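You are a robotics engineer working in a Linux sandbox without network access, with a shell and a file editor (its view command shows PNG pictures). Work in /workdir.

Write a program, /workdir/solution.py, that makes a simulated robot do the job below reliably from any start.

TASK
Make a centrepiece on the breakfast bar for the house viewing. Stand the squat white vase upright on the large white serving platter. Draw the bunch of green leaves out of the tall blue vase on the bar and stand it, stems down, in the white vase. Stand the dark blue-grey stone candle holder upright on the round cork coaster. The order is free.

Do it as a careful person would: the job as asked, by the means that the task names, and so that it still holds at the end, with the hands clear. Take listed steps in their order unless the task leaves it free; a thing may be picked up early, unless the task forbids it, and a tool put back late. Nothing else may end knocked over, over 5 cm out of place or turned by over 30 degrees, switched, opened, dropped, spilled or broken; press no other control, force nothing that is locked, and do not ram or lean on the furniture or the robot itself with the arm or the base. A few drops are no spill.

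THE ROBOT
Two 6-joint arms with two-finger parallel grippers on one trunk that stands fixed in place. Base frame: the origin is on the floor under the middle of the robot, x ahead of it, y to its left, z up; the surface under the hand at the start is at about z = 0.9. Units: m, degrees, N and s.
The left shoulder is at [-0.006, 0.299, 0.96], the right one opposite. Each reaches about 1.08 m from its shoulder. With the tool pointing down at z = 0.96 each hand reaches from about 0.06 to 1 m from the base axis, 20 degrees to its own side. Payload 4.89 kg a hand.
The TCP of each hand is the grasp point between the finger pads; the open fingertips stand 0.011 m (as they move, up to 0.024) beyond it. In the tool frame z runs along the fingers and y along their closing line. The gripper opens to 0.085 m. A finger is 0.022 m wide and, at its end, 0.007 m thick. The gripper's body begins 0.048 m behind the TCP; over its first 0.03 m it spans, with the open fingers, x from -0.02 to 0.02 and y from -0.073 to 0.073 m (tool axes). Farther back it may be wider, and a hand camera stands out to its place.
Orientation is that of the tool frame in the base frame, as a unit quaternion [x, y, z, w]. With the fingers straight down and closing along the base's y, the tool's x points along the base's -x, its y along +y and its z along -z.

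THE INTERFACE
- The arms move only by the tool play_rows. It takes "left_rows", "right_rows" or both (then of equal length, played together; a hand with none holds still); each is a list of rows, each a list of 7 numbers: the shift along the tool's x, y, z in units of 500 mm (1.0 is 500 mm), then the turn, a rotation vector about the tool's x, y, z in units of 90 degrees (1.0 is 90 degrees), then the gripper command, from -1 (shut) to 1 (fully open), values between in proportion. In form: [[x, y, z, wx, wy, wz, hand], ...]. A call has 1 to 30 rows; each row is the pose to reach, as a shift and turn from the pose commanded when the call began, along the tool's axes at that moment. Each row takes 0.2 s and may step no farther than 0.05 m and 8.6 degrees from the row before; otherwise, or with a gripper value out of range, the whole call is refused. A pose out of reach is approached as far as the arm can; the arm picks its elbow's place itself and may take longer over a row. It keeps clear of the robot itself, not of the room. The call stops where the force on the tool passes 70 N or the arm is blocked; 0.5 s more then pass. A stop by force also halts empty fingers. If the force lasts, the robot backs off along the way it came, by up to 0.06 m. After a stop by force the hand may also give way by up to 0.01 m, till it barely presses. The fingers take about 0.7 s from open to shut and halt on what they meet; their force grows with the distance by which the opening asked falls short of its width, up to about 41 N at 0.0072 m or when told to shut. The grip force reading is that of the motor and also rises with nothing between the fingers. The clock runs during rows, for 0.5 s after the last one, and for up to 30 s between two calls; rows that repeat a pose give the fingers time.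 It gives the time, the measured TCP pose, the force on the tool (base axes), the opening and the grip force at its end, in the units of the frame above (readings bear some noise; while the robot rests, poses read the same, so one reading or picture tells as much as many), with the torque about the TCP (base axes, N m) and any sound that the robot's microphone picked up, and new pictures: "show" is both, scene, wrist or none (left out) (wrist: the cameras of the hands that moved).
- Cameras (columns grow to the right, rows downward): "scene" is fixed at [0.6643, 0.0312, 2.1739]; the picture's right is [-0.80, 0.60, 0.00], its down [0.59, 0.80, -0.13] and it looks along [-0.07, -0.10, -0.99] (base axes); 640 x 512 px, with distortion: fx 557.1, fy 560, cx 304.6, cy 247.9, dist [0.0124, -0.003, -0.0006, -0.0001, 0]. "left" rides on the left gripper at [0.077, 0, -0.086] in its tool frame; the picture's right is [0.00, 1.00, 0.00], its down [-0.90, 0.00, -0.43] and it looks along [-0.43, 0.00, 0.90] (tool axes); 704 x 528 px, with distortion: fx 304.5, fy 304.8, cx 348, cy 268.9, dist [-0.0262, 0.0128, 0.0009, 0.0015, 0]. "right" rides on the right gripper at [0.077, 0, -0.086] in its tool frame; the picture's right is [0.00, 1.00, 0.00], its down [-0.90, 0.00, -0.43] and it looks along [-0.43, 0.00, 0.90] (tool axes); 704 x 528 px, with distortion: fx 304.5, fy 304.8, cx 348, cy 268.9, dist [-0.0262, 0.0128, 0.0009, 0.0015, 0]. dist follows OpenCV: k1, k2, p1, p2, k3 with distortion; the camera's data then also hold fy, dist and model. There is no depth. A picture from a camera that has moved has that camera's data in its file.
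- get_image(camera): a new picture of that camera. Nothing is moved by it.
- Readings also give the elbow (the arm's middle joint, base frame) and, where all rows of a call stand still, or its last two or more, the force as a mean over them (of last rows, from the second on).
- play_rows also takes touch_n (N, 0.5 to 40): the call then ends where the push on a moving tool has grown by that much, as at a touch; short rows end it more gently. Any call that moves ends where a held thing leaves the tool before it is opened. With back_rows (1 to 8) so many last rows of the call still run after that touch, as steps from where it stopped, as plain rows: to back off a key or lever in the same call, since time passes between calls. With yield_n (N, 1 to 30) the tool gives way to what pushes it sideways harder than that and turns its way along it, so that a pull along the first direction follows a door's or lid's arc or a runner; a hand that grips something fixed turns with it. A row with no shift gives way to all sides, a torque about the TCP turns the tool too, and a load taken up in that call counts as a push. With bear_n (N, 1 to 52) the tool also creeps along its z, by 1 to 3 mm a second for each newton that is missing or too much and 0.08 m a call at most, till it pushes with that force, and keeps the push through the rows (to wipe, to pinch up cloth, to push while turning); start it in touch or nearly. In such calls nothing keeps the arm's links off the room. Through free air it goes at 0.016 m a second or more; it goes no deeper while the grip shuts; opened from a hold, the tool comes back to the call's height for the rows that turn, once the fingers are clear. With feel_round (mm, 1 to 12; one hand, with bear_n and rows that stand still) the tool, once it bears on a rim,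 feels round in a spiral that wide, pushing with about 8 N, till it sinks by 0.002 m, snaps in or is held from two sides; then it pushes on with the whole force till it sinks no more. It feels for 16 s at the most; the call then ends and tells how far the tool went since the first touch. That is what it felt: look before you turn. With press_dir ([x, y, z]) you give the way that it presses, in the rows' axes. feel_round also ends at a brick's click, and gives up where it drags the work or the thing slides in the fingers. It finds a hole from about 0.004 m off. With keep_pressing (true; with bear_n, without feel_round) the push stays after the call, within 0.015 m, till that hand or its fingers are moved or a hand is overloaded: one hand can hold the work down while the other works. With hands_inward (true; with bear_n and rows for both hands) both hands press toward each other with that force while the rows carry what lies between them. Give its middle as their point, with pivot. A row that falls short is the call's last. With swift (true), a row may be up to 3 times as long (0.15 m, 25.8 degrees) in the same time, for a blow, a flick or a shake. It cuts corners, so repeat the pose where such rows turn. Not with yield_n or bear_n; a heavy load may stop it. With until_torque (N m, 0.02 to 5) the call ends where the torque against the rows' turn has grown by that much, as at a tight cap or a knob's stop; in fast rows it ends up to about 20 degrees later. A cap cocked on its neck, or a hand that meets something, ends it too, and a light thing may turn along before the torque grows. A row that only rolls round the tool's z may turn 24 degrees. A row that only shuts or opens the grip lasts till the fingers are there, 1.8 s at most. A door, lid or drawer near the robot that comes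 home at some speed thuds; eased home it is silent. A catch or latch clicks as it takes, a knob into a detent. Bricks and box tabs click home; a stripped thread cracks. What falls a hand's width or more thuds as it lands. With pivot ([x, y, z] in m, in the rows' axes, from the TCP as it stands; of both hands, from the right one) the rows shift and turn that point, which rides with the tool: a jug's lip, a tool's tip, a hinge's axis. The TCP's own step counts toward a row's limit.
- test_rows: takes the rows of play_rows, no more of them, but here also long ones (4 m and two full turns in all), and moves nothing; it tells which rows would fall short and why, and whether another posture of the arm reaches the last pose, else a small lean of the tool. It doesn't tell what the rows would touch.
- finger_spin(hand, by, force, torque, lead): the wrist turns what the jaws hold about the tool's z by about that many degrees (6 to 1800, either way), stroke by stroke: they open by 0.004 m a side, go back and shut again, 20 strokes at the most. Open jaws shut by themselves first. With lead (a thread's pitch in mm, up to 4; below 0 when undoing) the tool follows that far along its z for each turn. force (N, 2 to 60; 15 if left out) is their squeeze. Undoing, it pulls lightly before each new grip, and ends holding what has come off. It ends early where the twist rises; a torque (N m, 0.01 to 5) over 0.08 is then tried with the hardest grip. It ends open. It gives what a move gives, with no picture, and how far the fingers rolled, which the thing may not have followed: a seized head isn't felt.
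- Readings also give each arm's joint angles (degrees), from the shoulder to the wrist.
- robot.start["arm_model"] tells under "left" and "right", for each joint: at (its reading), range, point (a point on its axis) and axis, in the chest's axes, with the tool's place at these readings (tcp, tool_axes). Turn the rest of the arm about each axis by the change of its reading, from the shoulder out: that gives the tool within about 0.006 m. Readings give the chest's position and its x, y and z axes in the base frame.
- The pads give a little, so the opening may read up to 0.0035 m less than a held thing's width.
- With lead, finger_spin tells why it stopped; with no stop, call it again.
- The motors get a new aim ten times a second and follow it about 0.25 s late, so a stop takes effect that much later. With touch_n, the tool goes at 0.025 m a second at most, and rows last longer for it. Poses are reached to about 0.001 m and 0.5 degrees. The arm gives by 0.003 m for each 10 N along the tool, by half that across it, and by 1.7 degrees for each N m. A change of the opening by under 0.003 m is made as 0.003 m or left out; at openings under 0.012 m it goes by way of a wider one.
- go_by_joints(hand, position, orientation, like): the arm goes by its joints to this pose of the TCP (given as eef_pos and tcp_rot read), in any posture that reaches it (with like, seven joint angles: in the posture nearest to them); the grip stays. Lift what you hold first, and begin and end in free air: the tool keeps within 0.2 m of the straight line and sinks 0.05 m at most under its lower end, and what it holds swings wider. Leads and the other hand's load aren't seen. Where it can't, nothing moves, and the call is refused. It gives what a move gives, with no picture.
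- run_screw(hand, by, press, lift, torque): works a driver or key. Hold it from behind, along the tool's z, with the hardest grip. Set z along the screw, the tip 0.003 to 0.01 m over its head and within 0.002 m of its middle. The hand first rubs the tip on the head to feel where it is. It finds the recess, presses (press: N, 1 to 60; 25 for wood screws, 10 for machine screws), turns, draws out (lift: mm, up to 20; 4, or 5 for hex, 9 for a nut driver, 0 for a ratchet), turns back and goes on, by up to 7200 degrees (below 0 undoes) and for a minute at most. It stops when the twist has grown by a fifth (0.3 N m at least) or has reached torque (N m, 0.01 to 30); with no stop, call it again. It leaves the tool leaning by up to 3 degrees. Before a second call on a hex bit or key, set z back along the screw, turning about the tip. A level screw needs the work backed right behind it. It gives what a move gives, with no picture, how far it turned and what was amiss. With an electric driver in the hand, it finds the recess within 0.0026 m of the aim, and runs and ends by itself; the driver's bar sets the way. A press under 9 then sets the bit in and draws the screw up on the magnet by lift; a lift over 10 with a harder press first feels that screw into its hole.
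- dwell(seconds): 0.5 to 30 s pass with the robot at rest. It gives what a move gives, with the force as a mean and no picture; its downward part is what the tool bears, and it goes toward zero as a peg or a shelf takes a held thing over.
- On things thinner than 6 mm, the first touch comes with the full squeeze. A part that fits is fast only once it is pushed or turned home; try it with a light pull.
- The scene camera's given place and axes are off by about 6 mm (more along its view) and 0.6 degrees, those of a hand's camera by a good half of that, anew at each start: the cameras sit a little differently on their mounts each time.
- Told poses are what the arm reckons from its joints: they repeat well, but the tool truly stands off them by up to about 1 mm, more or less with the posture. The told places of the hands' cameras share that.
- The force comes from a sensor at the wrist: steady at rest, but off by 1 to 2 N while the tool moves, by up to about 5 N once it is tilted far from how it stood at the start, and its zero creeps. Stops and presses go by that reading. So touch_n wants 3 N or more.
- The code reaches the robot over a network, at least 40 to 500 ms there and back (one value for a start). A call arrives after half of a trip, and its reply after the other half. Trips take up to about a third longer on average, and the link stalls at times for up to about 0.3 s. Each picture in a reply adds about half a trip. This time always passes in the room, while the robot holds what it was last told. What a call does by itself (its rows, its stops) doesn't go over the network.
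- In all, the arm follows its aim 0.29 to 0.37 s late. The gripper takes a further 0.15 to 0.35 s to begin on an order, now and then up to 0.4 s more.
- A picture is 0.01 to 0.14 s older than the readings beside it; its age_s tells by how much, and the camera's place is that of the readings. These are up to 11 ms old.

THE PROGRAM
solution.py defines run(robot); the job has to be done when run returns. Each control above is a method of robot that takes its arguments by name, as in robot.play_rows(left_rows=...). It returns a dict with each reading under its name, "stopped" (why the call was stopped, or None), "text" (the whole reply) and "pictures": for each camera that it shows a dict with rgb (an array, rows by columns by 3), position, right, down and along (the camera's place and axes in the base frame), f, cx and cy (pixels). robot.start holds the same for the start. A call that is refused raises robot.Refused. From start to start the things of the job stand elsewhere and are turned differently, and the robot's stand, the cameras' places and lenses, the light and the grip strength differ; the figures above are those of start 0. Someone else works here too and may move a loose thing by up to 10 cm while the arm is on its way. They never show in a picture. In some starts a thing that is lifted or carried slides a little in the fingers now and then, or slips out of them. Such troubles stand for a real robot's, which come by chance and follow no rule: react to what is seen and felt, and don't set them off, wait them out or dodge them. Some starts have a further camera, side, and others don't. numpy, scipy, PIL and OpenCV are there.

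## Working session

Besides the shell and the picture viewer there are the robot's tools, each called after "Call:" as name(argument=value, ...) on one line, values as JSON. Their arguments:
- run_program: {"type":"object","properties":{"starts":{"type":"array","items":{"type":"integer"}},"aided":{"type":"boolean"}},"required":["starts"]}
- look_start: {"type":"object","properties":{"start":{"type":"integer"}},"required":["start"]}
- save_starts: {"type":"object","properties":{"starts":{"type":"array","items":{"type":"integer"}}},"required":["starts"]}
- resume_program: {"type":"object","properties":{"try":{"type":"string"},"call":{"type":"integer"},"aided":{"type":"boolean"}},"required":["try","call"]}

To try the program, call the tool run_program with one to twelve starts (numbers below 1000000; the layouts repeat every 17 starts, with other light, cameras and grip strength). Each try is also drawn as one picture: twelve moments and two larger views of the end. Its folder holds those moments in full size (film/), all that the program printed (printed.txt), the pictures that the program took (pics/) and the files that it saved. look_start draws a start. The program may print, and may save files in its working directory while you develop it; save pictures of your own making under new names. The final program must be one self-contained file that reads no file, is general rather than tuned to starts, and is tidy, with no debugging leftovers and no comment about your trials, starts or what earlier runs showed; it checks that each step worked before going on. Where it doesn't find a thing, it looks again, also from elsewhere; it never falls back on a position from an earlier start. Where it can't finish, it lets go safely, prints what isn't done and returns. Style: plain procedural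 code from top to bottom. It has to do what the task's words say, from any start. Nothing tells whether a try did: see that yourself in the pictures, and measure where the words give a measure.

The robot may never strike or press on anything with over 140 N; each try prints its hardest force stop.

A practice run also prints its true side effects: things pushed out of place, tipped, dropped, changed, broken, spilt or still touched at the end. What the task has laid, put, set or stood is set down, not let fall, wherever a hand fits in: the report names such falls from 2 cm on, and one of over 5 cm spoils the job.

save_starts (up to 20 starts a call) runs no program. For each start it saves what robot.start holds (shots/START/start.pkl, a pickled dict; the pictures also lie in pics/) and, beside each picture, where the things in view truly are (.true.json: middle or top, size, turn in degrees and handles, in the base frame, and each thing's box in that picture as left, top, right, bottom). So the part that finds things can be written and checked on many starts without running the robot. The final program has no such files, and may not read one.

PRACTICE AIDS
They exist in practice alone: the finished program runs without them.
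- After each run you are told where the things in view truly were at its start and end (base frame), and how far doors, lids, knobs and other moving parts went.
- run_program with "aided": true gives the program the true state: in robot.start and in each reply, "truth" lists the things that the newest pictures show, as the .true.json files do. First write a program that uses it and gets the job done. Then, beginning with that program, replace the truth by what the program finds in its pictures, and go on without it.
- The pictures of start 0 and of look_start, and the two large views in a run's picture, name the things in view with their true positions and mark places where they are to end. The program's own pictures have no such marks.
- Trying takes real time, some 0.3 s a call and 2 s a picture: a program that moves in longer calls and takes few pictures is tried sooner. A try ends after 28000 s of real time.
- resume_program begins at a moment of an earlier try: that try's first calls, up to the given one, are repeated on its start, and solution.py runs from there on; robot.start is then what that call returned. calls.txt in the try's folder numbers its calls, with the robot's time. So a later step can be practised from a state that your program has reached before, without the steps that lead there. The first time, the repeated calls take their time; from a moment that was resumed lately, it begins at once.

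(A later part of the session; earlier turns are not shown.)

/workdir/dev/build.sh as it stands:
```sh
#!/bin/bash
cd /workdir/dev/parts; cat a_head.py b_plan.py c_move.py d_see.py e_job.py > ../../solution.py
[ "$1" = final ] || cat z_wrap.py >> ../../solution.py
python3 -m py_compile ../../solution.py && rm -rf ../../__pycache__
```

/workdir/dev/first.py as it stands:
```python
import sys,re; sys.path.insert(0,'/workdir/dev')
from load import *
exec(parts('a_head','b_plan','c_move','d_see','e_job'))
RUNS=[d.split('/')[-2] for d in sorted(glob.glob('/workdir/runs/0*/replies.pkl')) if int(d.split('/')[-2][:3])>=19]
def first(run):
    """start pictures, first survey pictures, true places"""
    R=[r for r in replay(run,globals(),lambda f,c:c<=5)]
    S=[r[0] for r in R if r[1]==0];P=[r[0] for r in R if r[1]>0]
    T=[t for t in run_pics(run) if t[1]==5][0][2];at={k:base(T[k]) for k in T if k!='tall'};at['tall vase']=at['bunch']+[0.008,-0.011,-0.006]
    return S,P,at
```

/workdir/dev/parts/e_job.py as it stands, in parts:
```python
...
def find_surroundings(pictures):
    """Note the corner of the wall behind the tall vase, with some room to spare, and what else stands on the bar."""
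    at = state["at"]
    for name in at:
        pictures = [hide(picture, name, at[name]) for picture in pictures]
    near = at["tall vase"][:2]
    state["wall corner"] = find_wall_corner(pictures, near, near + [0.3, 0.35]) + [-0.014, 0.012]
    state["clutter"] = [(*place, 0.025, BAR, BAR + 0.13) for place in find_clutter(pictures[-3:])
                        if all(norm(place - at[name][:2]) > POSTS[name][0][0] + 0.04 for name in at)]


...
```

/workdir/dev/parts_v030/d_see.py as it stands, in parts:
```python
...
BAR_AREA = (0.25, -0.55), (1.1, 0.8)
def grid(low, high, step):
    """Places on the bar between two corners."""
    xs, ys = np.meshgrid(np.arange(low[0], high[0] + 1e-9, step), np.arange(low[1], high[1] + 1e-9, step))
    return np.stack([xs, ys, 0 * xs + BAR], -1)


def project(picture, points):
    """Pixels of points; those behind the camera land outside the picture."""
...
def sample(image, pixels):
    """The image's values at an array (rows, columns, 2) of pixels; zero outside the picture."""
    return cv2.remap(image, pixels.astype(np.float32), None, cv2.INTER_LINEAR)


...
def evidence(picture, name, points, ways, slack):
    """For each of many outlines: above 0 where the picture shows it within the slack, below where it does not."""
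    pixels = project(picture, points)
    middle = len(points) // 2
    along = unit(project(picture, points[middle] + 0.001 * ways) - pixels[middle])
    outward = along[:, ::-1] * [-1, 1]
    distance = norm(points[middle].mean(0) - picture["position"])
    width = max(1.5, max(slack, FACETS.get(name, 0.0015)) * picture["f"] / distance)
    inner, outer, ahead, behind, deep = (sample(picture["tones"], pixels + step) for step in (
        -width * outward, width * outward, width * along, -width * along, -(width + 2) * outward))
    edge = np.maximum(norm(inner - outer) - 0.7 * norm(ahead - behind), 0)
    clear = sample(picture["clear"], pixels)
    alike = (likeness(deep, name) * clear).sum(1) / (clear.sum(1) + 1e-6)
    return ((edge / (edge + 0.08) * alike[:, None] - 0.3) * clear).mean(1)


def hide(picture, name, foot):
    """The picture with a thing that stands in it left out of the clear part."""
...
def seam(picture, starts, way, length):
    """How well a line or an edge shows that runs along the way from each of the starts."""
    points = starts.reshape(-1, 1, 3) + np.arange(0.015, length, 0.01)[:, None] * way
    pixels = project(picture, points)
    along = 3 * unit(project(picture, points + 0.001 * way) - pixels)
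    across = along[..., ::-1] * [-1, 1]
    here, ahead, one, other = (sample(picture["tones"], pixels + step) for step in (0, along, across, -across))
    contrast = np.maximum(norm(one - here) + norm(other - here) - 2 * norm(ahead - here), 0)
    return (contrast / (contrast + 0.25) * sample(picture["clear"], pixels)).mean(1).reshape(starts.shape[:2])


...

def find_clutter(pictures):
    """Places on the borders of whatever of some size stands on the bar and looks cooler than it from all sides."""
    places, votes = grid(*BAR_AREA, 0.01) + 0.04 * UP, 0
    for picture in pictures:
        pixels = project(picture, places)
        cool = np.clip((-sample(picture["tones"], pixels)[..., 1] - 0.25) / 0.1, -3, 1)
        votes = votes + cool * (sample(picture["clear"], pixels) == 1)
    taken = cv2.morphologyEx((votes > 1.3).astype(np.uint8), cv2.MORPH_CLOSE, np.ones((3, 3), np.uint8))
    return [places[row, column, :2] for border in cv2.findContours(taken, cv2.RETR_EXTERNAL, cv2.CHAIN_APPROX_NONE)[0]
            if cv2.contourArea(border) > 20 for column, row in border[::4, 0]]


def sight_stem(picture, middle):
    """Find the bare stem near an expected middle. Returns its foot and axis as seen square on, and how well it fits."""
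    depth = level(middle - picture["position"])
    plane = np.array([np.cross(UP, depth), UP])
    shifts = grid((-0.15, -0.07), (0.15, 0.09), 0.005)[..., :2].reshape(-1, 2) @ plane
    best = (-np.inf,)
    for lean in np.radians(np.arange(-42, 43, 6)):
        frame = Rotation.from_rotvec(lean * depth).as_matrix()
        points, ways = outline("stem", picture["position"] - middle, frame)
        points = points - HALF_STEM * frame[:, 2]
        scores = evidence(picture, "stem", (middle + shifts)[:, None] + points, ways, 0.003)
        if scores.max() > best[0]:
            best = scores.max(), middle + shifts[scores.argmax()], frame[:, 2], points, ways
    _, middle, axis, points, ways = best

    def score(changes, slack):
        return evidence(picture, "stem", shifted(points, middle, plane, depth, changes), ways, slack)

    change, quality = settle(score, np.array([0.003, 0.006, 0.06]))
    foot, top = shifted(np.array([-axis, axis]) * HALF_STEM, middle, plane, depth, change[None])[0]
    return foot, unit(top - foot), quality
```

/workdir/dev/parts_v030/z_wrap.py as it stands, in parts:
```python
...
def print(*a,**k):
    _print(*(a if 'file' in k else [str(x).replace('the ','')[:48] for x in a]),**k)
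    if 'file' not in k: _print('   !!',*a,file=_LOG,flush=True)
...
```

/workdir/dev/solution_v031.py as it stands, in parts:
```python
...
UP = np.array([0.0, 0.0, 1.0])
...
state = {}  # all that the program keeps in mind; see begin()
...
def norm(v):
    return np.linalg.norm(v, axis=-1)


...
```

```bash
cd /workdir/dev && sed -n 330,640p parts/e_job.py
```

```text
def carry(name, hand, pitch, grasp, hover):
    """Take the thing, bring it over its target, following that if it has moved, and stand it there."""
    at, target = state["at"], TARGET[name]
    pick_up(hand, name, grasp)
    for _ in range(4):
        pictures, foot = bring(hand, name, hover), held_foot(hand)
        pictures += [hide(picture, name, foot) for picture in look("scene", OTHER[hand])]
        place, quality = locate_near(target, pictures, at[target], 0.13)
        if quality > SURE and norm(place - at[target]) > 0.012:
            at[target] = place
        if norm((at[target] - hover[0])[:2]) < 0.025:
            over, _ = line_up(hand, at[target], (CARRY_HEIGHT, MAT_HEIGHT), posts(*carried(name), target))
            move(hand, [over], step=0.015, turn=3)
            break
        ends = hovers(hand, name, pitch)
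        if not ends:
            raise Trouble(f"the {target} has moved out of reach")
        hover = max(ends, key=lambda end: end[0] - turn_between(end[1], bearing(hover[1][:, 2])) / 100)[2]
    set_down(hand, name)


def righting(name, pitch, aside, swing):
    """Poses that take a lying thing near its top and tip it up onto its foot, within the room that it took."""
    yaw, poses = state["lying"][name], []
    floor = state["at"][name] - foot_height(name, tipped(yaw)) * UP
    for done in np.linspace(0, 1, 7):
        turn = Rotation.from_rotvec(np.radians(swing) * done ** 2 * UP).as_matrix() @ tipped(yaw, 90 * (1 - done))
        foot = floor + foot_height(name, turn) * UP + done * (0.03 * heading(yaw) + 0.004 * UP)
        grip = GRIP_HEIGHT[name] * UP + GRIP_DEPTH[name] * heading(yaw + aside)
        poses.append((foot + turn @ grip, turn @ tool_frame(yaw + aside, pitch)))
    return poses


def plan_righting(name):
    """The best way to stand a lying thing up, as the hand and the angles for righting."""
    options = []
    for hand, pitch, aside, swing in product(SIDE, (0, 5, 10, 20, 30), (-45, -30, 0, 30, 45), (-60, 0, 60)):
        poses = righting(name, pitch, aside, swing)
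        poses = [back(poses[0], 0.12)] + poses + [back(poses[-1], WITHDRAWAL)]
        gap, margin = clearance(hand, poses, posts(name))
        if gap > 0:
            options.append((merit(gap, margin) - abs(aside) / 15 - abs(swing) / 60, hand, (pitch, aside, swing), poses))
    for _, hand, angles, poses in sorted(options, key=lambda option: -option[0])[:12]:
        if all(find_route(hand, lookout(hand), end, posts(name)) for end in (poses[0], poses[-1])):
            return hand, angles
    raise Trouble(f"no way found to stand the {name} up")


def stand_up(name):
    """Stand a thing that has tipped over on its foot again."""
    hand, angles = plan_righting(name)
    travel(hand, back(righting(name, *angles)[0], 0.12), posts(name))
    state["near"] = hand
    if not find_lying(name, look(hand), state["lying"][name] + np.arange(-12, 13, 3), FAINT):
        raise Trouble(f"the {name} is not to be seen where it lay")
    poses = righting(name, *angles)
    move(hand, [back(poses[0], 0.07), poses[0]], step=0.02, touch_n=5)
    take_hold(hand, name, heading(state["lying"][name]))
    move(hand, poses[1:], step=0.015, turn=4)
    set_down(hand, name)


# ---------------------------------------------------------------- moving the bunch

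# The height over the bar at which the bunch is pinched, and the sides from which to try that in turn.
BUNCH_GRIP = 0.24
BUNCH_YAWS = (4, 0, 7, -5)
# Where the foot of the bunch hangs, and balls that cover the bunch, in the tool frame.
BUNCH_FOOT = np.array([0.228, 0.0, 0.005])
BUNCH_BALLS = np.array([[0.2, 0, 0.01, 0.025], [0.14, 0, 0.02, 0.025], [0.06, 0, 0.03, 0.04], [-0.055, 0, 0.03, 0.1]])
VASE_HEIGHT = SHAPES["vase"][-1][1]


def draw_bunch(hand):
    """Pinch the bunch just over the rim of the tall vase and lift it out."""
    frame = tool_frame(BUNCH_YAWS[state["draw tries"] % len(BUNCH_YAWS)], 0)
    state["draw tries"] += 1
    grasp = state["at"]["tall vase"] + BUNCH_GRIP * UP, frame
    travel(hand, back(grasp, 0.19), posts())
    grasp = check_place("tall vase", look("scene", "left", "right"), 0.02) + BUNCH_GRIP * UP, frame
    if clearance(hand, [back(grasp, 0.19), back(grasp, 0.015)], posts("bunch", "tall vase"))[0] < 0:
        raise Trouble("the way to the bunch is not clear")
    state["near"] = hand
    move(hand, [back(grasp, 0.09)], step=0.025)
    play(hand, [back(grasp, 0.01)], step=0.015, touch_n=3)
    shut(hand)
    if not 0.052 < opening(hand) < 0.08:
        raise Trouble("the fingers did not close round the whole bunch")
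    grasp, width = pose(hand), opening(hand)
    for height, away in ((0.05, 0), (0.17, 0.005)):
        if play(hand, [raised(back(grasp, away), height)], step=0.02) or opening(hand) < width - 0.012:
            if opening(hand) > EMPTY:
                play(hand, [grasp], step=0.01, touch_n=3)
            raise Trouble("the bunch has slipped in the tall vase")
    state.update(held=(hand, "bunch"), near=None, foot=BUNCH_FOOT, axis=UP @ frame)
    state["load"][hand] = BUNCH_BALLS
    del state["at"]["bunch"]
    move_with_bunch(hand, [raised(back(grasp, away), 0.28) for away in (0.02, 0.08)], step=0.02)


def move_with_bunch(hand, poses, **options):
    """Move through the poses; go on after the bunch has swung in the fingers, but not after it has left them."""
    for where in poses:
        stopped = play(hand, [where], **options)
        if opening(hand) < EMPTY:
            raise Trouble("the bunch has slipped out of the fingers")
        if stopped and "left the tool" not in stopped:
            raise Trouble(f"the bunch was stopped: {stopped}")
        if stopped:
            move(hand, [where], **options)


def side_views(hand, mouth):
    """Two poses from which the other hand's camera sees mouth and stem; each new try at the job takes another pair."""
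    other, views = OTHER[hand], []
    for yaw in range(-170, 40, 10):
        frame = tool_frame(yaw, 35)
        view = mouth + 0.12 * UP - 0.28 * heading(yaw) - frame @ CAMERA_IN_TOOL, frame
        gap, margin = clearance(other, [view], posts())
        if gap > 0.015:
            views.append((merit(gap, margin), yaw, view))
    across = bearing(pose(hand)[1][:, 2]) - 90
    pairs = [(min(a[0], b[0]) - abs(turn_between(a[1], b[1]) - 70) / 30 - turn_between(b[1], across) / 30, a[2], b[2])
             for a in views for b in views
             if 40 <= turn_between(a[1], b[1]) <= 110 and clearance(other, [a[2], b[2]], posts())[0] > 0.01]
    pairs.sort(key=lambda pair: -pair[0])
    skip = 5 * (state["stem tries"] - 1) % max(len(pairs), 1)
    for _, first, second in (pairs[skip:] + pairs[:skip])[:12]:
        if find_route(other, pose(other), first, posts()):
            return first, second
    raise Trouble("no room to look at the stem from two sides")


def crossing(eyes, points):
    """The point nearest to the lines of sight from the eyes through the points."""
    across = [np.eye(3) - np.outer(way, way) for way in unit(np.array(points) - eyes)]
    return np.linalg.solve(sum(across), sum(a @ eye for a, eye in zip(across, eyes)))


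def measure_stem(hand):
    """Note the foot and axis of the held stem, seen from two sides, and return the middle of the white vase's mouth."""
    pictures = []
    for view in side_views(hand, state["at"]["vase"] + VASE_HEIGHT * UP):
        travel(OTHER[hand], view, posts())
        pictures += look(OTHER[hand], arms_in_front=False)
    eyes = np.array([picture["position"] for picture in pictures])
    feet, axes, qualities = zip(*(sight_stem(picture, held_foot(hand) + HALF_STEM * UP) for picture in pictures))
    if min(qualities) < 0.3:
        raise Trouble("the stem is not to be seen where it should be")
    place, frame = pose(hand)
    axis = unit(np.cross(*np.cross(feet - eyes, axes)))
    state.update(foot=(crossing(eyes, feet) - place) @ frame, axis=axis * np.sign(axis[2]) @ frame)
    return crossing(eyes, [check_place("vase", [picture], 0.03) + VASE_HEIGHT * UP for picture in pictures])


def hover_with_bunch(hand):
    """Bring the bunch over the white vase, from the side that leaves the arm the most room, also to tilt the hand."""
    options = []
    for yaw in range(-40, 121, 5):
        frame = tool_frame(yaw, 0)
        hover = state["at"]["vase"] + (VASE_HEIGHT + 0.05) * UP - frame @ state["foot"], frame
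        downs = [(hover[0] - (VASE_HEIGHT + 0.05) * UP, tool_frame(yaw, pitch)) for pitch in (0, -6, -12)]
        rooms = [clearance(hand, [hover, down, back(down, WITHDRAWAL)], posts("vase")) for down in downs]
        if rooms[0][0] > 0.004:
            options.append((sum(merit(*room) for room in rooms if room[0] > 0) - abs(yaw - 20) / 30, hover))
    for _, hover in sorted(options, key=lambda option: -option[0])[:8]:
        route = find_route(hand, pose(hand), raised(hover, 0.03), posts(), BUNCH_BALLS)
        if route:
            move_with_bunch(hand, route[1:] + [hover], step=0.025, turn=5)
            return
    raise Trouble("no clear route for the bunch")


def stand_bunch(hand):
    """Line the stem up with the white vase's mouth till a new look agrees, lower it in and leave it there."""
    state["stem tries"] += 1
    travel(OTHER[hand], lookout(OTHER[hand]), posts())
    hover_with_bunch(hand)
    for _ in range(5):
        mouth = measure_stem(hand)
        over, down = line_up(hand, mouth, (0.025, -VASE_HEIGHT), posts("vase"))
        lined_up = norm((held_foot(hand) - mouth)[:2]) < 0.012 and norm(over[0] - pose(hand)[0]) < 0.025
        move_with_bunch(hand, [over], step=0.015, turn=3)
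        if lined_up:
            play(hand, [down], step=0.01, touch_n=3)
            if norm(pose(hand)[0] - down[0]) < 0.05 or opening(hand) < EMPTY:
                let_go(hand)
                state["at"]["bunch"], state["near"] = state["at"]["vase"] + 0.006 * UP, hand
                return
            move_with_bunch(hand, [over], step=0.015)
    raise Trouble("the stem does not go into the white vase")


def lay_bunch_down(hand):
    """Lay the bunch on a free part of the bar."""
    travel(OTHER[hand], lookout(OTHER[hand]), posts())
    poses = [(spot + 0.12 * UP, tool_frame(yaw, 90)) for spot in grid((0.4, -0.3), (0.7, 0.1), 0.1).reshape(-1, 3)
             for yaw in (0, 45, 90, 135) if among_things(spot - 0.2 * heading(yaw))]
    for over in sorted(poses, key=lambda over: -clearance(hand, [over], posts(), BUNCH_BALLS)[0])[:5]:
        route = find_route(hand, pose(hand), over, posts(), BUNCH_BALLS)
        if route:
            move_with_bunch(hand, route[1:], step=0.02, turn=4)
            play(hand, [raised(over, -0.1)], step=0.01, touch_n=3)
            let_go(hand)
            state["near"] = hand
            return
    raise Trouble("no room to lay the bunch down")


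# ---------------------------------------------------------------- the job

STEPS = {"holder": "the candle holder on the coaster", "vase": "the white vase on the platter",
         "bunch": "the leaves in the white vase"}
ROUNDS = 12


def begin(robot):
    """Set up the state, and learn from the first pictures how the bare bar looks to each camera."""
    start = robot.start
    state.update({
        "robot": robot,
        "now": start,                    # the latest readings
        "shoulder": {hand: np.add(start["chest position"], start["arm_model"][hand]["point"][0]) for hand in SIDE},
        "grip": dict.fromkeys(SIDE, 1),  # the latest order to each gripper
        "load": dict.fromkeys(SIDE),     # balls that cover what each hand carries
        "near": None,                    # the hand that stands at a thing and has to draw back from it
        "held": None,                    # the hand that holds a thing, and the thing
        "foot": None,                    # the held thing's foot, in the tool frame
        "axis": None,                    # the held thing's axis, in the tool frame
        "sight": None,                   # the latest picture of the held thing
        "unloaded": 0.0,                 # the upward force on the hand before it took the thing
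        "close look": [],                # the picture taken on leaving a thing
        "bar tone": {},
        "wall corner": None,
        "clutter": [],                   # cylinders that cover what else stands on the bar
        "at": {},                        # the place of each thing's foot
        "lying": {},                     # for each thing that has tipped over, the yaw to which its top points
        "placed": set(),                 # the things last seen on their targets
        "bunch in": None,
        "draw tries": 0,
        "stem tries": 0,
    })
    for camera in ("scene", "left", "right"):
        prepare(start["pictures"][camera], camera)


def left_to_do():
    """The steps that are still open. What was seen close up to stand well may be measured more roughly later on."""
    steps = [name for name in TARGET
             if name in state["lying"] or off_target(name) > ON_TARGET[name] + 0.012 * (name in state["placed"])]
    state["placed"] = set(TARGET) - set(steps)
    return steps + ["bunch"] * (state["bunch in"] != "vase")


def next_step(steps):
    """Take one of the open steps. The holder goes first where it has room, the bunch only once its vase is in place."""
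    if state["lying"]:
        stand_up(min(state["lying"]))
        return
    plans = {name: plan_carry(name) for name in steps if name in TARGET}
    plans = {name: plan for name, plan in plans.items() if plan}
    if plans:
        name = "holder" if "holder" in plans and (plans["holder"][0] > 4 or "vase" not in plans) else "vase"
        carry(name, *plans[name][1:])
    elif "vase" not in steps and state["bunch in"] == "tall vase":
        draw_bunch("right")
    else:
        raise Trouble("no way found to go on")


def free_hands(place_bunch):
    """Put down what is held, the bunch by the function given, and draw the hand back."""
    hand, name = state["held"] or (state["near"], None)
    if name:
        shut(hand)
    if name in TARGET:
        state["at"].update(dict.fromkeys(carried(name), np.append(held_foot(hand)[:2], BAR)))
    if name == "bunch" and opening(hand) > EMPTY:
        place_bunch(hand)
    elif name in TARGET and (opening(hand) > EMPTY or bears_weight(hand)):
        set_down(hand, name)
    elif hand and state["grip"][hand] < 1:
        let_go(hand)
    withdraw()


def run(robot):
    begin(robot)
    steps = list(STEPS)
    for _ in range(ROUNDS):
        try:
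            free_hands(stand_bunch)
            survey()
            steps = left_to_do()
            if not steps:
                print("The centrepiece is done.")
                return
            next_step(steps)
        except (Trouble, robot.Refused) as trouble:
            print(trouble)
    try:
        free_hands(lay_bunch_down)
    except (Trouble, robot.Refused) as trouble:
        print(trouble)
    print("Not done, or not seen to be done: " + "; ".join(STEPS[step] for step in steps))
```

```bash
cd /workdir/dev && for f in t49 t50 t51 t52 t53; do echo "## $f"; cat $f.py; done
```

```text
## t49
exec(open('/workdir/dev/first.py').read())
print(len(RUNS),len({r.split('start')[1] for r in RUNS}))
S,P,at=first('032_start318');print(at)
H=P
for n in at: H=[hide(p,n,at[n]) for p in H]
near=at['tall vase'][:2];w=find_wall_corner(H,near,near+[0.3,0.35]);print(w,near+[0.077,0.156])
ims=[]
for p in H:
    im=(p['rgb'][:,:,::-1]*(0.5+0.5*p['clear'][...,None])).astype(np.uint8)
    for c,col in ((w,(0,0,255)),(near+[0.077,0.156],(0,255,0))):
        c=np.append(c,BAR)
        for d in (0.3*UP,0.2*heading(0),0.2*heading(-90)): cv2.line(im,*[project(p,c+h*d).astype(int).tolist() for h in (0,1)],col,1)
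    ims.append(cv2.resize(im,(600,450)))
cv2.imwrite('m.png',np.hstack(ims))
## t50
exec(open('/workdir/dev/first.py').read())
out={}
for run in RUNS[int(sys.argv[1])::2]:
    try: S,P,at=first(run)
    except Exception as e: print(run,repr(e)[:60]);continue
    if len(P)!=3 or len(S)!=3: print(run,len(S),len(P));continue
    A=S+P
    for n in at: A=[hide(p,n,at[n]) for p in A]
    near=at['tall vase'][:2];corners=grid(near,near+[0.3,0.35],0.004);W=[];C=[]
    places=grid(*BAR_AREA,0.01)+0.04*UP
    for p in A:
        W.append(([seam(p,corners,UP,0.3)]+[seam(p,corners,s*w,0.2 if s>0 else 0.14) for w in (heading(0),heading(-90)) for s in (1,-1)],doubt(p,corners.mean((0,1)))))
        px=project(p,places);t=p['tones']
        g=np.sqrt(sum(cv2.Sobel(t[...,k],-1,a,1-a,scale=1/8)**2 for k in range(3) for a in (0,1))).astype(np.float32)
        C.append((sample(t,px)[...,1],sample(p['clear'],px)==1,sample(cv2.dilate(g*p['clear'],np.ones((5,5),np.uint8)),px)))
    out[run]=at,W,C,[p['camera'] for p in A]
pickle.dump(out,open(f'/tmp/ev{sys.argv[1]}.pkl','wb'));print(len(out))
## t51
exec(open('/workdir/dev/first.py').read())
E={**pickle.load(open('/tmp/ev0.pkl','rb')),**pickle.load(open('/tmp/ev1.pkl','rb'))}
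print(next(iter(E.values()))[3])
g=grid(np.zeros(2),[0.3,0.35],0.004)[...,:2]
def B(s,d): return cv2.GaussianBlur(s.astype(np.float32),(0,0),0.5*d/0.004)
def cur(W): return [B(m[0]+m[1]-m[2]+m[3]-m[4],d) for m,d in W]
V={'sum':lambda W:sum(cur(W[3:])),
 'sqrt':lambda W:sum(np.sqrt(np.maximum(s,0)) for s in cur(W[3:])),
 'sum-max/2':lambda W:sum(cur(W[3:]))-0.5*np.max(cur(W[3:]),0),
 'sum-max':lambda W:sum(cur(W[3:]))-np.max(cur(W[3:]),0),
 'sum5':lambda W:sum(cur(W[1:])),
 'sum5-max/2':lambda W:sum(cur(W[1:]))-0.5*np.max(cur(W[1:]),0),
 'sum5-max':lambda W:sum(cur(W[1:]))-np.max(cur(W[1:]),0),
}
for n,f in V.items():
  for prior in (0,1.0,2.0):
    R=[]
    for run,(at,W,C,_) in E.items():
        s=f(W);gg=g[:s.shape[0],:s.shape[1]];s=s*(1-prior*norm(gg));d=norm(gg-[0.077,0.156])
        R.append((d.ravel()[s.argmax()]*1000,s[d>0.035].max()/s[d<0.018].max(),run))
    A=np.array([r[:2] for r in R]);print(n,prior,'err',np.percentile(A[:,0],[50,90,100]).round(),'false/true',np.sort(A[:,1])[[52,-5,-3,-2,-1]].round(2),max(R,key=lambda r:r[1])[2])
print('clutter blobs: area, per-picture edge')
places=grid(*BAR_AREA,0.01)
for name,use in (('3 views',slice(3,6)),('5 views',slice(1,6))):
  F=[];Tt=[];cov=[]
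  for run,(at,W,C,_) in E.items():
    votes=sum(np.clip((-w-0.25)/0.1,-3,1)*c for w,c,e in C[use])
    taken=cv2.morphologyEx((votes>1.3).astype(np.uint8),cv2.MORPH_CLOSE,np.ones((3,3),np.uint8));pts=[]
    for b in cv2.findContours(taken,cv2.RETR_EXTERNAL,cv2.CHAIN_APPROX_NONE)[0]:
        if cv2.contourArea(b)<=20: continue
        m=cv2.drawContours(np.zeros_like(taken),[b],-1,1,-1)>0;c=places[m][:,:2].mean(0)-at['tall vase'][:2]
        edges=[np.percentile(e[m&cl],75) for w,cl,e in C[3:] if (m&cl).sum()>0.3*m.sum()]
        true=c[1]>0.62 and c[0]>-0.2 or c[1]>1.0
        (Tt if true else F).append((run,int(m.sum()),(c+at['tall vase'][:2]).round(2).tolist(),np.round(edges,3).tolist()))
        pts+=[places[r,k,:2]-at['tall vase'][:2] for k,r in b[::4,0]]
    cov.append([norm(np.array(pts)-o).min()*1000 for o in ([-.07,.69],[-.085,.75],[-.04,.705],[-.085,.9])])
  print(name,'false',len(F),'true',len(Tt),'cover',np.percentile(cov,[50,90,100],axis=0).round().tolist())
  for f in F[:14]: print('  ',*f[:3],[round(x,3) for x in f[3]])
  print('   true min edge pct',np.percentile([min(t[3]) for t in Tt],[0,1,5,50]).round(3),[(t[0],t[1],t[2]) for t in sorted(Tt,key=lambda t:min(t[3]))[:3]])
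## t52
exec(open('/workdir/dev/first.py').read())
def seen(p,starts,way,length):
    points = starts.reshape(-1, 1, 3) + np.arange(0.015, length, 0.01)[:, None] * way
    return sample(p['clear'],project(p,points)).mean(1).reshape(starts.shape[:2])
out={}
for run in RUNS[int(sys.argv[1])::2]:
    S,P,at=first(run);A=P
    for n in at: A=[hide(p,n,at[n]) for p in A]
    near=at['tall vase'][:2];corners=grid(near,near+[0.3,0.35],0.004);W=[]
    L=[(UP,0.3)]+[(s*w,0.2 if s>0 else 0.14) for w in (heading(0),heading(-90)) for s in (1,-1)]
    for p in A: W.append((np.float32([seam(p,corners,*l) for l in L]),np.float32([seen(p,corners,*l) for l in L]),doubt(p,corners.mean((0,1)))))
    out[run]=W
pickle.dump(out,open(f'/tmp/ev{sys.argv[1]}.pkl','wb'))
## t53
exec(open('/workdir/dev/first.py').read())
E={**pickle.load(open('/tmp/ev0.pkl','rb')),**pickle.load(open('/tmp/ev1.pkl','rb'))};print(len(E))
g=grid(np.zeros(2),[0.3,0.35],0.004)[...,:2]
def B(s,d): return cv2.GaussianBlur(s.astype(np.float32),(0,0),0.5*d/0.004)
def sc(W,mode,k):
    t=0
    for m,c,d in W:
        if mode=='fill': x=m+k*(1-c)
        if mode=='fill+': x=m+k*(1-c)*np.array([1,1,0,1,0])[:,None,None]
        if mode=='norm': x=(m+0.15*k)/(c+k)
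        t=t+B(x[0]+x[1]-x[2]+x[3]-x[4],d)
    return t
for mode,ks in (('fill',(0,0.1,0.2,0.3)),('fill+',(0.1,0.15,0.2,0.25,0.3)),('norm',(0.1,0.3))):
  for k in ks:
   for prior in (0,1.5):
    R=[]
    for run,W in E.items():
        s=sc(W,mode,k);gg=g[:s.shape[0],:s.shape[1]];s=s-prior*norm(gg);d=norm(gg-[0.091,0.144])
        R.append((d.ravel()[s.argmax()]*1000,s[d<0.02].max()-s[d>0.045].max(),run))
    A=np.array([r[:2] for r in R]);print(mode,k,prior,'err',np.percentile(A[:,0],[50,90,98,100]).round(),'lead',np.sort(A[:,1])[[0,1,2,5,52]].round(2),min(R,key=lambda r:r[1])[2])
```

```bash
cd /workdir/dev && python3 - <<'E'
p='parts/d_see.py';s=open(p).read()
old='''    """How well a line or an edge shows that runs along the way from each of the starts."""
'''
new='''    """How well a line or an edge shows, as far as it is in view, that runs along the way from each of the starts."""
'''
assert old in s; s=s.replace(old,new)
old='''    return (contrast / (contrast + 0.25) * sample(picture["clear"], pixels)).mean(1).reshape(starts.shape[:2])
'''
new='''    clear = sample(picture["clear"], pixels)
    shown = ((contrast / (contrast + 0.25) * clear).mean(1) + 0.015) / (clear.mean(1) + 0.1)
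    return shown.reshape(starts.shape[:2])
'''
assert old in s; s=s.replace(old,new)
i=s.index('def find_clutter');j=s.index('def sight_stem')
s=s[:i]+'''def featureless(picture):
    """1 in the clear parts of a picture that have no edge close by, else 0."""
    slopes = np.dstack([cv2.Sobel(picture["tones"], -1, *order, scale=1 / 8) for order in ((0, 1), (1, 0))])
    steepest = cv2.dilate(norm(slopes) * picture["clear"], np.ones((5, 5), np.uint8))
    return picture["clear"] * (steepest < 0.03)


def find_clutter(pictures):
    """Places on the borders of what stands on the bar: cooler than it from all sides and, unlike glare, with edges."""
    places, votes, blanks = grid(*BAR_AREA, 0.01) + 0.04 * UP, 0, []
    for picture in pictures:
        pixels = project(picture, places)
        cool = np.clip((-sample(picture["tones"], pixels)[..., 1] - 0.25) / 0.1, -3, 1)
        votes = votes + cool * (sample(picture["clear"], pixels) == 1)
        blanks.append(sample(featureless(picture), pixels))
    taken = cv2.morphologyEx((votes > 1.3).astype(np.uint8), cv2.MORPH_CLOSE, np.ones((3, 3), np.uint8))
    clutter = []
    for border in cv2.findContours(taken, cv2.RETR_EXTERNAL, cv2.CHAIN_APPROX_NONE)[0]:
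        inside = cv2.drawContours(np.zeros_like(taken), [border], -1, 1, -1) > 0
        if cv2.contourArea(border) > 20 and all(blank[inside].mean() < 0.7 for blank in blanks):
            clutter += [places[row, column, :2] for column, row in border[::4, 0]]
    return clutter


'''+s[j:]
open(p,'w').write(s)
p='parts/e_job.py';s=open(p).read()
assert 'near + [0.3, 0.35]' in s
s=s.replace('near + [0.3, 0.35]','near + [0.2, 0.3]');open(p,'w').write(s)
E
cat > t54.py <<'E'
exec(open('/workdir/dev/first.py').read())
old={};exec(open('/workdir/dev/solution_v031.py').read(),old)
out=[]
for run in RUNS[int(sys.argv[1])::2]:
    try: S,P,at=first(run)
    except Exception as e: print(run,repr(e)[:60]);continue
    state['at']=at;find_surroundings(P)
    H=P
    for n in at: H=[hide(p,n,at[n]) for p in H]
    near=at['tall vase'][:2]
    o=np.array(old['find_clutter'](H)).reshape(-1,2);n=np.array(find_clutter(H)).reshape(-1,2)
    blanks=[]
    if len(o)!=len(n): print(run,len(o),len(n),'dropped',np.array([c for c in o if norm(n-c).min()>1e-6]).mean(0).round(2))
    out.append((norm(state['wall corner']-near-[0.077,0.156])*1000,*[norm(n-near-q).min()*1000 for q in ([-.07,.69],[-.085,.75],[-.04,.705],[-.085,.9])]))
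print(len(out),np.percentile(out,[50,90,100],axis=0).round())
E
(python3 t54.py 0 > o.txt 2>&1 & python3 t54.py 1 > o2.txt 2>&1; wait); cat o.txt o2.txt; awk 'length>120{print FILENAME": "FNR}' parts/[a-e]_*.py
```

```text
022_start112 51 45 dropped [1.05 0.21]
025_start129 54 47 dropped [1.04 0.22]
53 [[ 5. 14. 17. 16. 27.]
 [11. 21. 27. 26. 33.]
 [17. 80. 42. 60. 37.]]
032_start307 71 62 dropped [ 0.29 -0.15]
52 [[ 7. 19. 17. 15. 27.]
 [11. 22. 28. 27. 30.]
 [17. 81. 29. 70. 34.]]
```

```bash
cd /workdir/dev && python3 t48.py 2>&1 | cut -c1-300 | tail -8; ./build.sh && echo built
```

```text
[ 0.824 -0.179] {'bunch': [0.762, -0.331, 0.906], 'tall vase': [0.762, -0.331, 0.9], 'vase': [0.649, -0.012, 0.9], 'holder': [0.684, -0.27, 0.9], 'platter': [0.376, 0.022, 0.9], 'coaster': [0.386, 0.509, 0.9]}
62 [[90, 67], [86, 68], [82, 68], [79, 70], [77, 74], [79, 78], [81, 80], [85, 80], [89, 80], [93, 80], [95, 78], [94, 74], [91, 71], [91, 67], [65, 61], [63, 65], [64, 69], [68, 71], [72, 71], [74, 67], [71, 64], [67, 62], [89, 43], [87, 47], [87, 51], [89, 55], [93, 57], [97, 61], [99, 65], [98, 6
start ([37, 348, 359, 260, 128], 37, [-11, -7, 106, 189, 75, 0])
20 ([54, 62, 176, 125, 9], 22, [70, 14, 136, 240, 140, 0]) True
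30 ([74, 62, 207, 86, 51], 13, [59, 7, 145, 242, 119, 0]) True
40 ([90, 62, 228, 47, 101], 5, [43, 1, 153, 244, 93, 0]) True
50 ([89, 62, 236, 28, 132], 0, [21, -5, 158, 243, 61, 0]) True
60 ([88, 62, 244, 34, 153], 0, [2, -5, 158, 243, 32, 0]) True
built
```

Call:
run_program(starts=[307,318,112,129], aided=true)

```text
start 307: the program ran to its end; ended at 250 s after 134 calls; force stops 0; side effects: none; picture: runs/033_start307/film.png
truly, at the start (base frame, m): stone candle holder middle [0.684, -0.272, 0.962], turned -68.0 degrees; coaster middle [0.392, 0.504, 0.903], turned 117.0 degrees; squat vase middle [0.65, -0.015, 0.988], turned -15.0 degrees; serving platter middle [0.377, 0.021, 0.912], turned -65.0 degrees; leaf bunch middle [0.75, -0.32, 1.092], turned -90.0 degrees
truly, at the end (base frame, m): stone candle holder middle [0.386, 0.511, 0.968], turned 34.0 degrees; coaster middle [0.392, 0.504, 0.903], turned 117.0 degrees; squat vase middle [0.378, 0.035, 0.993], turned -20.0 degrees; serving platter middle [0.377, 0.021, 0.912], turned -65.0 degrees; leaf bunch middle [0.37, 0.041, 1.105], turned -71.0 degrees; white vase top [0.378, 0.035, 0.911], turned -20.0 degrees
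vase has moved by 0.067 m
The centrepiece is done.

start 318: the program ran to its end; ended at 527 s after 288 calls; force stops 0; side effects: none; picture: runs/033_start318/film.png
truly, at the start (base frame, m): stone candle holder middle [0.684, -0.322, 0.962], turned -68.0 degrees; coaster middle [0.443, 0.483, 0.903], turned -94.0 degrees; squat vase middle [0.768, -0.24, 0.988], turned -90.0 degrees; serving platter middle [0.59, 0.022, 0.912], turned 71.0 degrees; leaf bunch middle [0.75, -0.37, 1.092], turned -90.0 degrees; white vase top [0.768, -0.24, 0.906], turned -90.0 degrees; tall vase middle [0.758, -0.381, 1.013], turned -90.0 degrees
truly, at the end (base frame, m): stone candle holder middle [0.435, 0.478, 0.968], turned -22.0 degrees; coaster middle [0.442, 0.482, 0.903], turned -95.0 degrees; squat vase middle [0.588, 0.019, 0.993], turned -91.0 degrees; serving platter middle [0.59, 0.022, 0.912], turned 71.0 degrees; leaf bunch middle [0.581, 0.028, 1.104], turned -81.0 degrees
truly, parts that move: kettle switch turns from 0 (shut) to 14 (open) degrees: 0 at the start, 0 to 0 on the way, 0 at the end
vase has moved by 0.090 m
left hand was stopped: stopped in row 6 (left ha
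left hand was stopped: stopped in row 5 (left ha
not found on bar: coaster
not found on bar: coaster
not found on bar: coaster
not found on bar: coaster
not found on bar: coaster
not found on bar: coaster
Not done, or not seen to be done: candle holder

start 112: the program ran to its end; ended at 212 s after 118 calls; force stops 0; side effects: none; picture: runs/033_start112/film.png
truly, at the start (base frame, m): stone candle holder middle [0.684, -0.222, 0.962], turned -68.0 degrees; coaster middle [0.45, 0.553, 0.903], turned 64.0 degrees; squat vase middle [0.658, 0.044, 0.988], turned -99.0 degrees; serving platter middle [0.375, 0.146, 0.912], turned -100.0 degrees; leaf bunch middle [0.75, -0.27, 1.092], turned -90.0 degrees; white vase top [0.658, 0.044, 0.906], turned -99.0 degrees
truly, at the end (base frame, m): stone candle holder middle [0.444, 0.553, 0.968], turned 22.0 degrees; coaster middle [0.45, 0.553, 0.903], turned 64.0 degrees; squat vase middle [0.374, 0.146, 0.993], turned -99.0 degrees; serving platter middle [0.375, 0.146, 0.912], turned -100.0 degrees; leaf bunch middle [0.364, 0.151, 1.104], turned -62.0 degrees
truly, parts that move: kettle switch turns from 0 (shut) to 14 (open) degrees: 0 at the start, 0 to 0 on the way, 0 at the end
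The centrepiece is done.

start 129: the program ran to its end; ended at 309 s after 163 calls; force stops 0; side effects: none; picture: runs/033_start129/film.png
truly, at the start (base frame, m): stone candle holder middle [0.684, -0.222, 0.962], turned -68.0 degrees; coaster middle [0.45, 0.553, 0.903], turned 64.0 degrees; squat vase middle [0.658, 0.044, 0.988], turned -99.0 degrees; serving platter middle [0.375, 0.146, 0.912], turned -100.0 degrees; leaf bunch middle [0.75, -0.27, 1.092], turned -90.0 degrees; white vase top [0.658, 0.044, 0.906], turned -99.0 degrees
truly, at the end (base frame, m): stone candle holder middle [0.454, 0.563, 0.968], turned 25.0 degrees; coaster middle [0.45, 0.552, 0.903], turned 64.0 degrees; squat vase middle [0.374, 0.151, 0.993], turned -97.0 degrees; serving platter middle [0.375, 0.146, 0.912], turned -100.0 degrees; leaf bunch middle [0.364, 0.156, 1.104], turned -60.0 degrees
truly, parts that move: kettle switch turns from 0 (shut) to 14 (open) degrees: 0 at the start, 0 to 0 on the way, 0 at the end
right hand was stopped: stopped in row 5 (right 
left hand was stopped: stopped in row 5 (left ha
The centrepiece is done.
```

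```bash
cd /workdir/dev && cat ../runs/033_start318/printed.txt | cut -c1-220 | grep -v '^#' | head -30; cat lg.sh; ls ../runs/033_start318/pics | wc -l; ./lg.sh 033_start318 | cut -c1-170 | head -150
```

```text
vase has moved by 0.090 m
left hand was stopped: stopped in row 6 (left ha
left hand was stopped: stopped in row 5 (left ha
not found on bar: coaster
not found on bar: coaster
not found on bar: coaster
not found on bar: coaster
not found on bar: coaster
not found on bar: coaster
Not done, or not seen to be done: candle holder 
#!/bin/bash
# lg.sh run_folder [from_call [count]]
awk -v a="${2:-0}" '($1+0>=a && $1 ~ /^[0-9]+$/){f=1} f||a==0' /workdir/runs/$1/log.txt | grep -v get_image | sed 's/ *true /  T /;s/stone candle //;s/squat //;s/serving //;s/leaf //;s/ play / /;s/, / /g;s/stopped in row [0-9]* ([a-z]* hand): /STOP /;s/the force on the tool changed.*/touch/;s/; the commanded.*//' | cut -c1-${W:-150} | head -n ${3:-200}
286
  T holder [0.684 -0.322 0.962] -68.0 0 0.9
  T coaster [0.443 0.483 0.903] -94.0 0 0.9
  T vase [0.768 -0.24 0.988] -90.0 0 0.9
  T platter [0.59 0.022 0.912] 71.0 0 0.9
  T bunch [0.75 -0.37 1.092] -90.0 1 0.906
  T tall vase [0.758 -0.381 1.013] -90.0 0 0.9
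1 3.1 left 11 [0.4201 0.38 1.3802] F [0.4 -0.4 -0.4] w 0.0852 0.1   
2 5.4 right 7 [0.42 -0.3797 1.3799] F [0.0 0.4 -0.4] w 0.0852 0.1   
   # map_foliage [750 -390 1160] 1.88
   # locate tall vase [766 -380 900] err [8 1] q 0.40 [-0.25 0.12 0.27]
   # locate vase [767 -240 900] err [-1 0] q 0.89 [0.47 0.42 0.18]
   # locate holder [683 -322 900] err [-1 0] q 0.70 [0.26 0.36 0.34]
   # locate platter [589 22 900] err [-1 0] q 1.19 [0.59 0.58 0.59]
   # locate coaster [440 485 900] err [-3 2] q 0.77 [0.46 0.31 0.18]
   # find_surroundings err [-3 1]
   # plan_carry holder 4.4 right p45 y0 y50
   # plan_carry vase 5.7 left p30 y-40 y-40
6 17.0 right 11 [0.5974 -0.3217 1.0823] F [-0.1 -0.6 0.6] w 0.0852 0.0   
   # locate holder [690 -322 900] err [6 0] q 0.38 [0.38]
8 19.8 right 4 [0.6279 -0.3221 1.0606] F [0.1 0.4 0.8] w 0.0852 0.1  touch 
   # locate holder [688 -321 900] err [4 1] q 0.35 [0.35]
10 22.3 right 4 [0.6485 -0.3208 1.0396] F [0.1 1.0 0.4] w 0.0852 0.0  touch 
   # locate holder [687 -321 900] err [3 1] q 0.36 [0.36]
12 26.2 right 6 [0.6902 -0.3209 0.9968] F [-0.3 0.2 0.6] w 0.0852 0.1  touch 
13 28.7 right 2 [0.6901 -0.3211 0.9968] F [-0.8 0.3 0.8] w 0.0668 30.3   
  T holder [0.685 -0.322 0.962] -68.0 0 0.9
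14 29.8 right 1 [0.6901 -0.3211 0.9968] F [-0.3 0.8 0.8] w 0.0668 29.3   
16 32.0 right 5 [0.6917 -0.3207 1.0395] F [0.5 -0.3 -6.1] w 0.0668 29.6   
  T holder [0.686 -0.322 1.005] -67.0 0 0.942
   # check_hold foot [692 -321 943] tilt 0 err [6 1 0]
18 34.6 right 6 [0.6408 -0.3209 1.0404] F [-0.1 0.2 -5.4] w 0.0668 29.3   
  T holder [0.635 -0.322 1.006] -68.0 1 0.943
   # check_hold foot [641 -322 943] tilt 1 err [6 1 -1]
20 37.9 right 7 [0.5481 -0.2456 1.0393] F [0.2 0.3 -4.8] w 0.066 26.8   
  T holder [0.542 -0.247 1.003] -64.0 1 0.941
   # check_hold foot [551 -246 938] tilt 1 err [10 2 -3]
22 40.6 right 7 [0.4558 -0.1705 1.0444] F [-0.1 0.2 -5.5] w 0.066 27.3   
  T holder [0.45 -0.173 1.008] -56.0 1 0.946
  T tealight [0.56 0.24 0.908] -90.0 0 0.9
   # check_hold foot [458 -171 943] tilt 1 err [9 3 -3]
24 43.4 right 7 [0.364 -0.0947 1.0447] F [-0.2 0.1 -4.9] w 0.066 27.2   
  T holder [0.359 -0.098 1.008] -47.0 1 0.946
  T holder [0.359 -0.098 1.009] -47.0 1 0.946
   # check_hold foot [365 -95 943] tilt 2 err [8 4 -4]
26 46.2 right 7 [0.3789 0.0205 1.0455] F [0.6 0.0 -4.9] w 0.066 27.2   
  T holder [0.375 0.017 1.009] -42.0 1 0.947
  T holder [0.374 0.017 1.009] -42.0 1 0.947
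   # check_hold foot [381 21 944] tilt 1 err [8 5 -3]
28 49.0 right 7 [0.3947 0.137 1.0441] F [-0.3 -0.3 -5.0] w 0.066 27.6   
  T holder [0.39 0.133 1.008] -37.0 1 0.946
   # check_hold foot [397 137 943] tilt 1 err [8 6 -3]
30 51.8 right 7 [0.4095 0.2532 1.0446] F [-0.4 0.2 -5.1] w 0.066 26.9   
  T holder [0.406 0.249 1.009] -32.0 0 0.946
   # check_hold foot [411 255 943] tilt 1 err [6 6 -4]
32 54.6 right 7 [0.4253 0.3686 1.0449] F [0.0 0.0 -5.0] w 0.066 27.2   
  T holder [0.422 0.364 1.009] -27.0 1 0.946
   # check_hold foot [428 370 944] tilt 1 err [6 7 -3]
34 57.4 right 7 [0.4404 0.4842 1.044] F [0.0 -0.2 -5.3] w 0.066 27.1   
  T holder [0.437 0.479 1.008] -22.0 0 0.946
   # check_hold foot [442 485 943] tilt 2 err [6 7 -3]
   # locate coaster [446 489 900] err [3 6] q 0.32 [0.2 0.12 0.03 0.0]
38 60.1 right 2 [0.4378 0.4812 1.0441] F [-0.4 0.0 -5.2] w 0.066 27.6   
  T holder [0.435 0.477 1.008] -22.0 2 0.945
39 62.8 right 8 [0.4373 0.4818 1.0048] F [1.4 0.4 -1.3] w 0.066 27.3  touch STOP touch
  T holder [0.435 0.477 0.969] -22.0 1 0.905
  T coaster [0.442 0.482 0.903] -94.0 0 0.9
40 64.5 right 2 [0.4372 0.4818 1.0048] F [0.3 0.5 1.2] w 0.0852 0.0   
  T holder [0.435 0.478 0.968] -22.0 0 0.906
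  T coaster [0.442 0.482 0.903] -95.0 0 0.9
41 66.8 right 7 [0.3867 0.4206 1.0811] F [-0.1 0.9 1.2] w 0.0852 0.1   
43 68.4 left 2 [0.4201 0.3799 1.3802] F [0.4 -0.7 0.2] w 0.0852 0.0   
44 74.0 right 24 [0.4212 -0.3802 1.3797] F [0.5 1.1 0.1] w 0.0852 0.1   
   # map_foliage [750 -390 1160] 1.92
   # locate tall vase [760 -381 900] err [2 0] q 0.57 [0.0 -0.27 0.19 0.37]
   # locate vase [767 -240 900] err [-1 0] q 0.89 [0.0 0.47 0.42 0.27]
   # locate holder [437 480 905] err [2 2] q 0.87 [0.44 0.44 0.35 0.04]
   # locate platter [589 22 900] err [-1 0] q 1.20 [0.0 0.59 0.6 0.59]
   # locate coaster [445 488 900] err [3 6] q 0.25 [0.2 0.02 0.05 0.04]
   # locate coaster [445 488 900] err [3 6] q 0.25 [0.2 0.02 0.05 0.04]
   # plan_carry vase 5.5 left p30 y-40 y-40
48 88.2 left 19 [0.6867 -0.1744 1.1225] F [-0.7 -0.2 -0.4] w 0.0852 0.1   
  T vase [0.79 -0.17 0.988] -91.0 0 0.9
  T vase [0.794 -0.157 0.988] -91.0 0 0.9
   # locate vase [794 -154 900] err [0 3] q 0.32 [0.32]
   !! the vase has moved by 0.090 m
50 90.9 left 7 [0.614 -0.1126 1.1766] F [0.1 -0.8 -0.2] w 0.0852 0.1   
52 95.5 left 17 [0.4207 0.3805 1.3799] F [0.3 -0.8 -0.4] w 0.0852 0.0   
53 96.8 right 2 [0.4211 -0.3801 1.3797] F [0.6 0.8 0.3] w 0.0852 0.0   
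   # map_foliage [750 -390 1160] 1.91
   # locate tall vase [755 -376 900] err [-3 5] q 0.74 [0.35 -0.27 0.39 0.35]
   # locate vase [794 -155 900] err [0 2] q 1.04 [0.47 0.57 0.28 0.18]
   # locate holder [435 479 906] err [0 1] q 0.77 [0.0 0.43 0.34 0.04]
   # locate platter [589 22 900] err [-1 0] q 1.20 [0.0 0.59 0.6 0.59]
   # locate coaster [883 587 900] err [441 105] q 0.22 [0.0 -0.03 -0.04 0.22]
   # locate coaster [437 482 900] err [-5 0] q 0.07 [0.0 0.03 0.04 0.03]
57 108.7 left 6 [0.3803 0.2401 1.3597] F [0.0 0.1 -0.2] w 0.0852 0.0   
58 110.8 right 6 [0.3796 -0.2396 1.36] F [0.8 0.5 0.0] w 0.0852 0.0   
   # map_foliage [750 -390 1145] 1.38
   # locate coaster [883 584 900] err [441 102] q 0.27 [0.0 -0.03 -0.04 0.22 -0.04 0.0 0.05]
   # locate coaster [435 481 900] err [-7 -1] q 0.10 [0.0 0.03 0.04 0.03 0.03 0.06 0.0]
   # plan_carry vase 7.0 left p45 y-80 y-80
62 120.0 left 16 [0.7789 -0.072 1.1459] F [-1.0 0.7 -1.2] w 0.0852 0.1   
   # locate vase [794 -152 900] err [0 5] q 0.47 [0.47]
64 122.5 left 4 [0.7833 -0.0921 1.1231] F [-1.3 1.0 -1.1] w 0.0852 0.0  touch 
   # locate vase [796 -153 900] err [2 4] q 0.57 [0.57]
66 125.0 left 4 [0.7893 -0.1124 1.1031] F [-1.1 0.9 -1.2] w 0.0852 0.0  touch 
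   # locate vase [796 -153 900] err [2 4] q 0.56 [0.56]
68 128.7 left 6 [0.7968 -0.1535 1.0595] F [-1.2 1.1 -1.4] w 0.0852 0.1  touch 
69 130.6 left 2 [0.7963 -0.1533 1.06] F [-2.4 0.7 0.9] w 0.0556 30.1   
  T vase [0.796 -0.157 0.989] -91.0 1 0.899
70 131.7 left 1 [0.7963 -0.1533 1.06] F [-2.0 0.8 1.3] w 0.0556 29.7   
72 133.8 left 5 [0.7967 -0.1547 1.1023] F [-0.9 0.6 -6.3] w 0.0556 29.8   
  T vase [0.796 -0.158 1.031] -91.0 1 0.942
   # check_hold foot [796 -154 942] tilt 0 err [1 4 -1]
74 136.4 left 6 [0.7878 -0.1047 1.1026] F [-1.4 0.4 -5.5] w 0.0556 30.4   
  T vase [0.787 -0.109 1.031] -91.0 2 0.941
   # check_hold foot [787 -105 943] tilt 1 err [0 4 0]
76 139.0 left 7 [0.6957 -0.0455 1.1034] F [-0.9 0.3 -1.4] w 0.0 13.2   STOP the held thing left the tool
  T vase [0.752 -0.086 0.988] -90.0 0 0.9
   !! the left hand was stopped: STOP the held thing left the tool
77 140.3 left 2 [0.6957 -0.0455 1.1035] F [-0.9 0.4 -1.5] w 0.0 23.0   
78 141.3 left 1 [0.6957 -0.0455 1.1034] F [-1.0 0.3 -1.5] w 0.0 22.3   
79 143.0 left 2 [0.6957 -0.0455 1.1034] F [-0.9 0.3 -1.6] w 0.0207 0.0   
80 144.9 left 5 [0.6958 -0.0454 1.1335] F [-1.2 0.9 -1.7] w 0.0207 0.0   
81 147.2 left 2 [0.6958 -0.0454 1.1336] F [-1.1 0.8 -1.6] w 0.0848 0.1   
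82 149.4 left 7 [0.6826 0.0312 1.2109] F [-0.8 0.4 -1.6] w 0.0852 0.1   
84 153.4 left 14 [0.4199 0.3801 1.3796] F [0.3 -0.6 -0.3] w 0.0852 0.0   
85 155.5 right 6 [0.4199 -0.3799 1.3799] F [0.1 0.8 -0.3] w 0.0852 0.1   
   # map_foliage [750 -390 1160] 1.93
   # locate tall vase [754 -374 900] err [-4 7] q 0.72 [0.27 -0.27 0.39 0.33]
   # locate vase [752 -83 900] err [0 3] q 0.96 [0.5 0.46 0.31 0.23]
   # locate holder [434 479 905] err [-1 1] q 0.78 [0.0 0.43 0.35 0.04]
   # locate platter [588 24 900] err [-2 2] q 1.21 [0.19 0.52 0.61 0.59]
   # locate coaster [883 587 900] err [441 105] q 0.25 [0.0 -0.04 -0.02 0.25]
   # locate coaster [437 482 900] err [-5 0] q 0.09 [0.0 0.03 0.06 0.03]
89 166.0 left 6 [0.3797 0.2404 1.36] F [0.6 0.1 -0.3] w 0.0852 0.0   
90 168.1 right 6 [0.3796 -0.2403 1.3599] F [0.6 0.2 -0.5] w 0.0852 0.1   
   # map_foliage [750 -380 1145] 1.40
   # locate coaster [883 573 900] err [441 91] q 0.42 [0.0 -0.04 -0.03 0.25 -0.03 0.01 0.17]
   # locate coaster [436 481 900] err [-6 -1] q 0.14 [0.0 0.03 0.06 0.03 0.03 0.08 0.0]
   # plan_carry vase 7.0 left p45 y-100 y-100
94 177.3 left 18 [0.7651 0.0003 1.143] F [-1.1 1.0 -1.3] w 0.0852 0.1   
   # locate vase [754 -82 900] err [2 4] q 0.49 [0.49]
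96 179.8 left 4 [0.7646 -0.0206 1.1238] F [-1.4 1.1 -1.1] w 0.0848 0.1  touch 
   # locate vase [754 -82 900] err [2 4] q 0.61 [0.61]
98 182.3 left 4 [0.7608 -0.041 1.1026] F [-0.9 1.7 -1.3] w 0.0848 0.0  touch 
   # locate vase [753 -82 900] err [1 4] q 0.60 [0.6]
100 186.1 left 6 [0.7533 -0.0837 1.0609] F [-1.2 0.7 -1.6] w 0.0848 0.1  touch 
101 188.6 left 2 [0.7531 -0.0835 1.0607] F [-1.8 1.3 -1.4] w 0.0556 29.3   
  T vase [0.752 -0.087 0.988] -90.0 0 0.9
```

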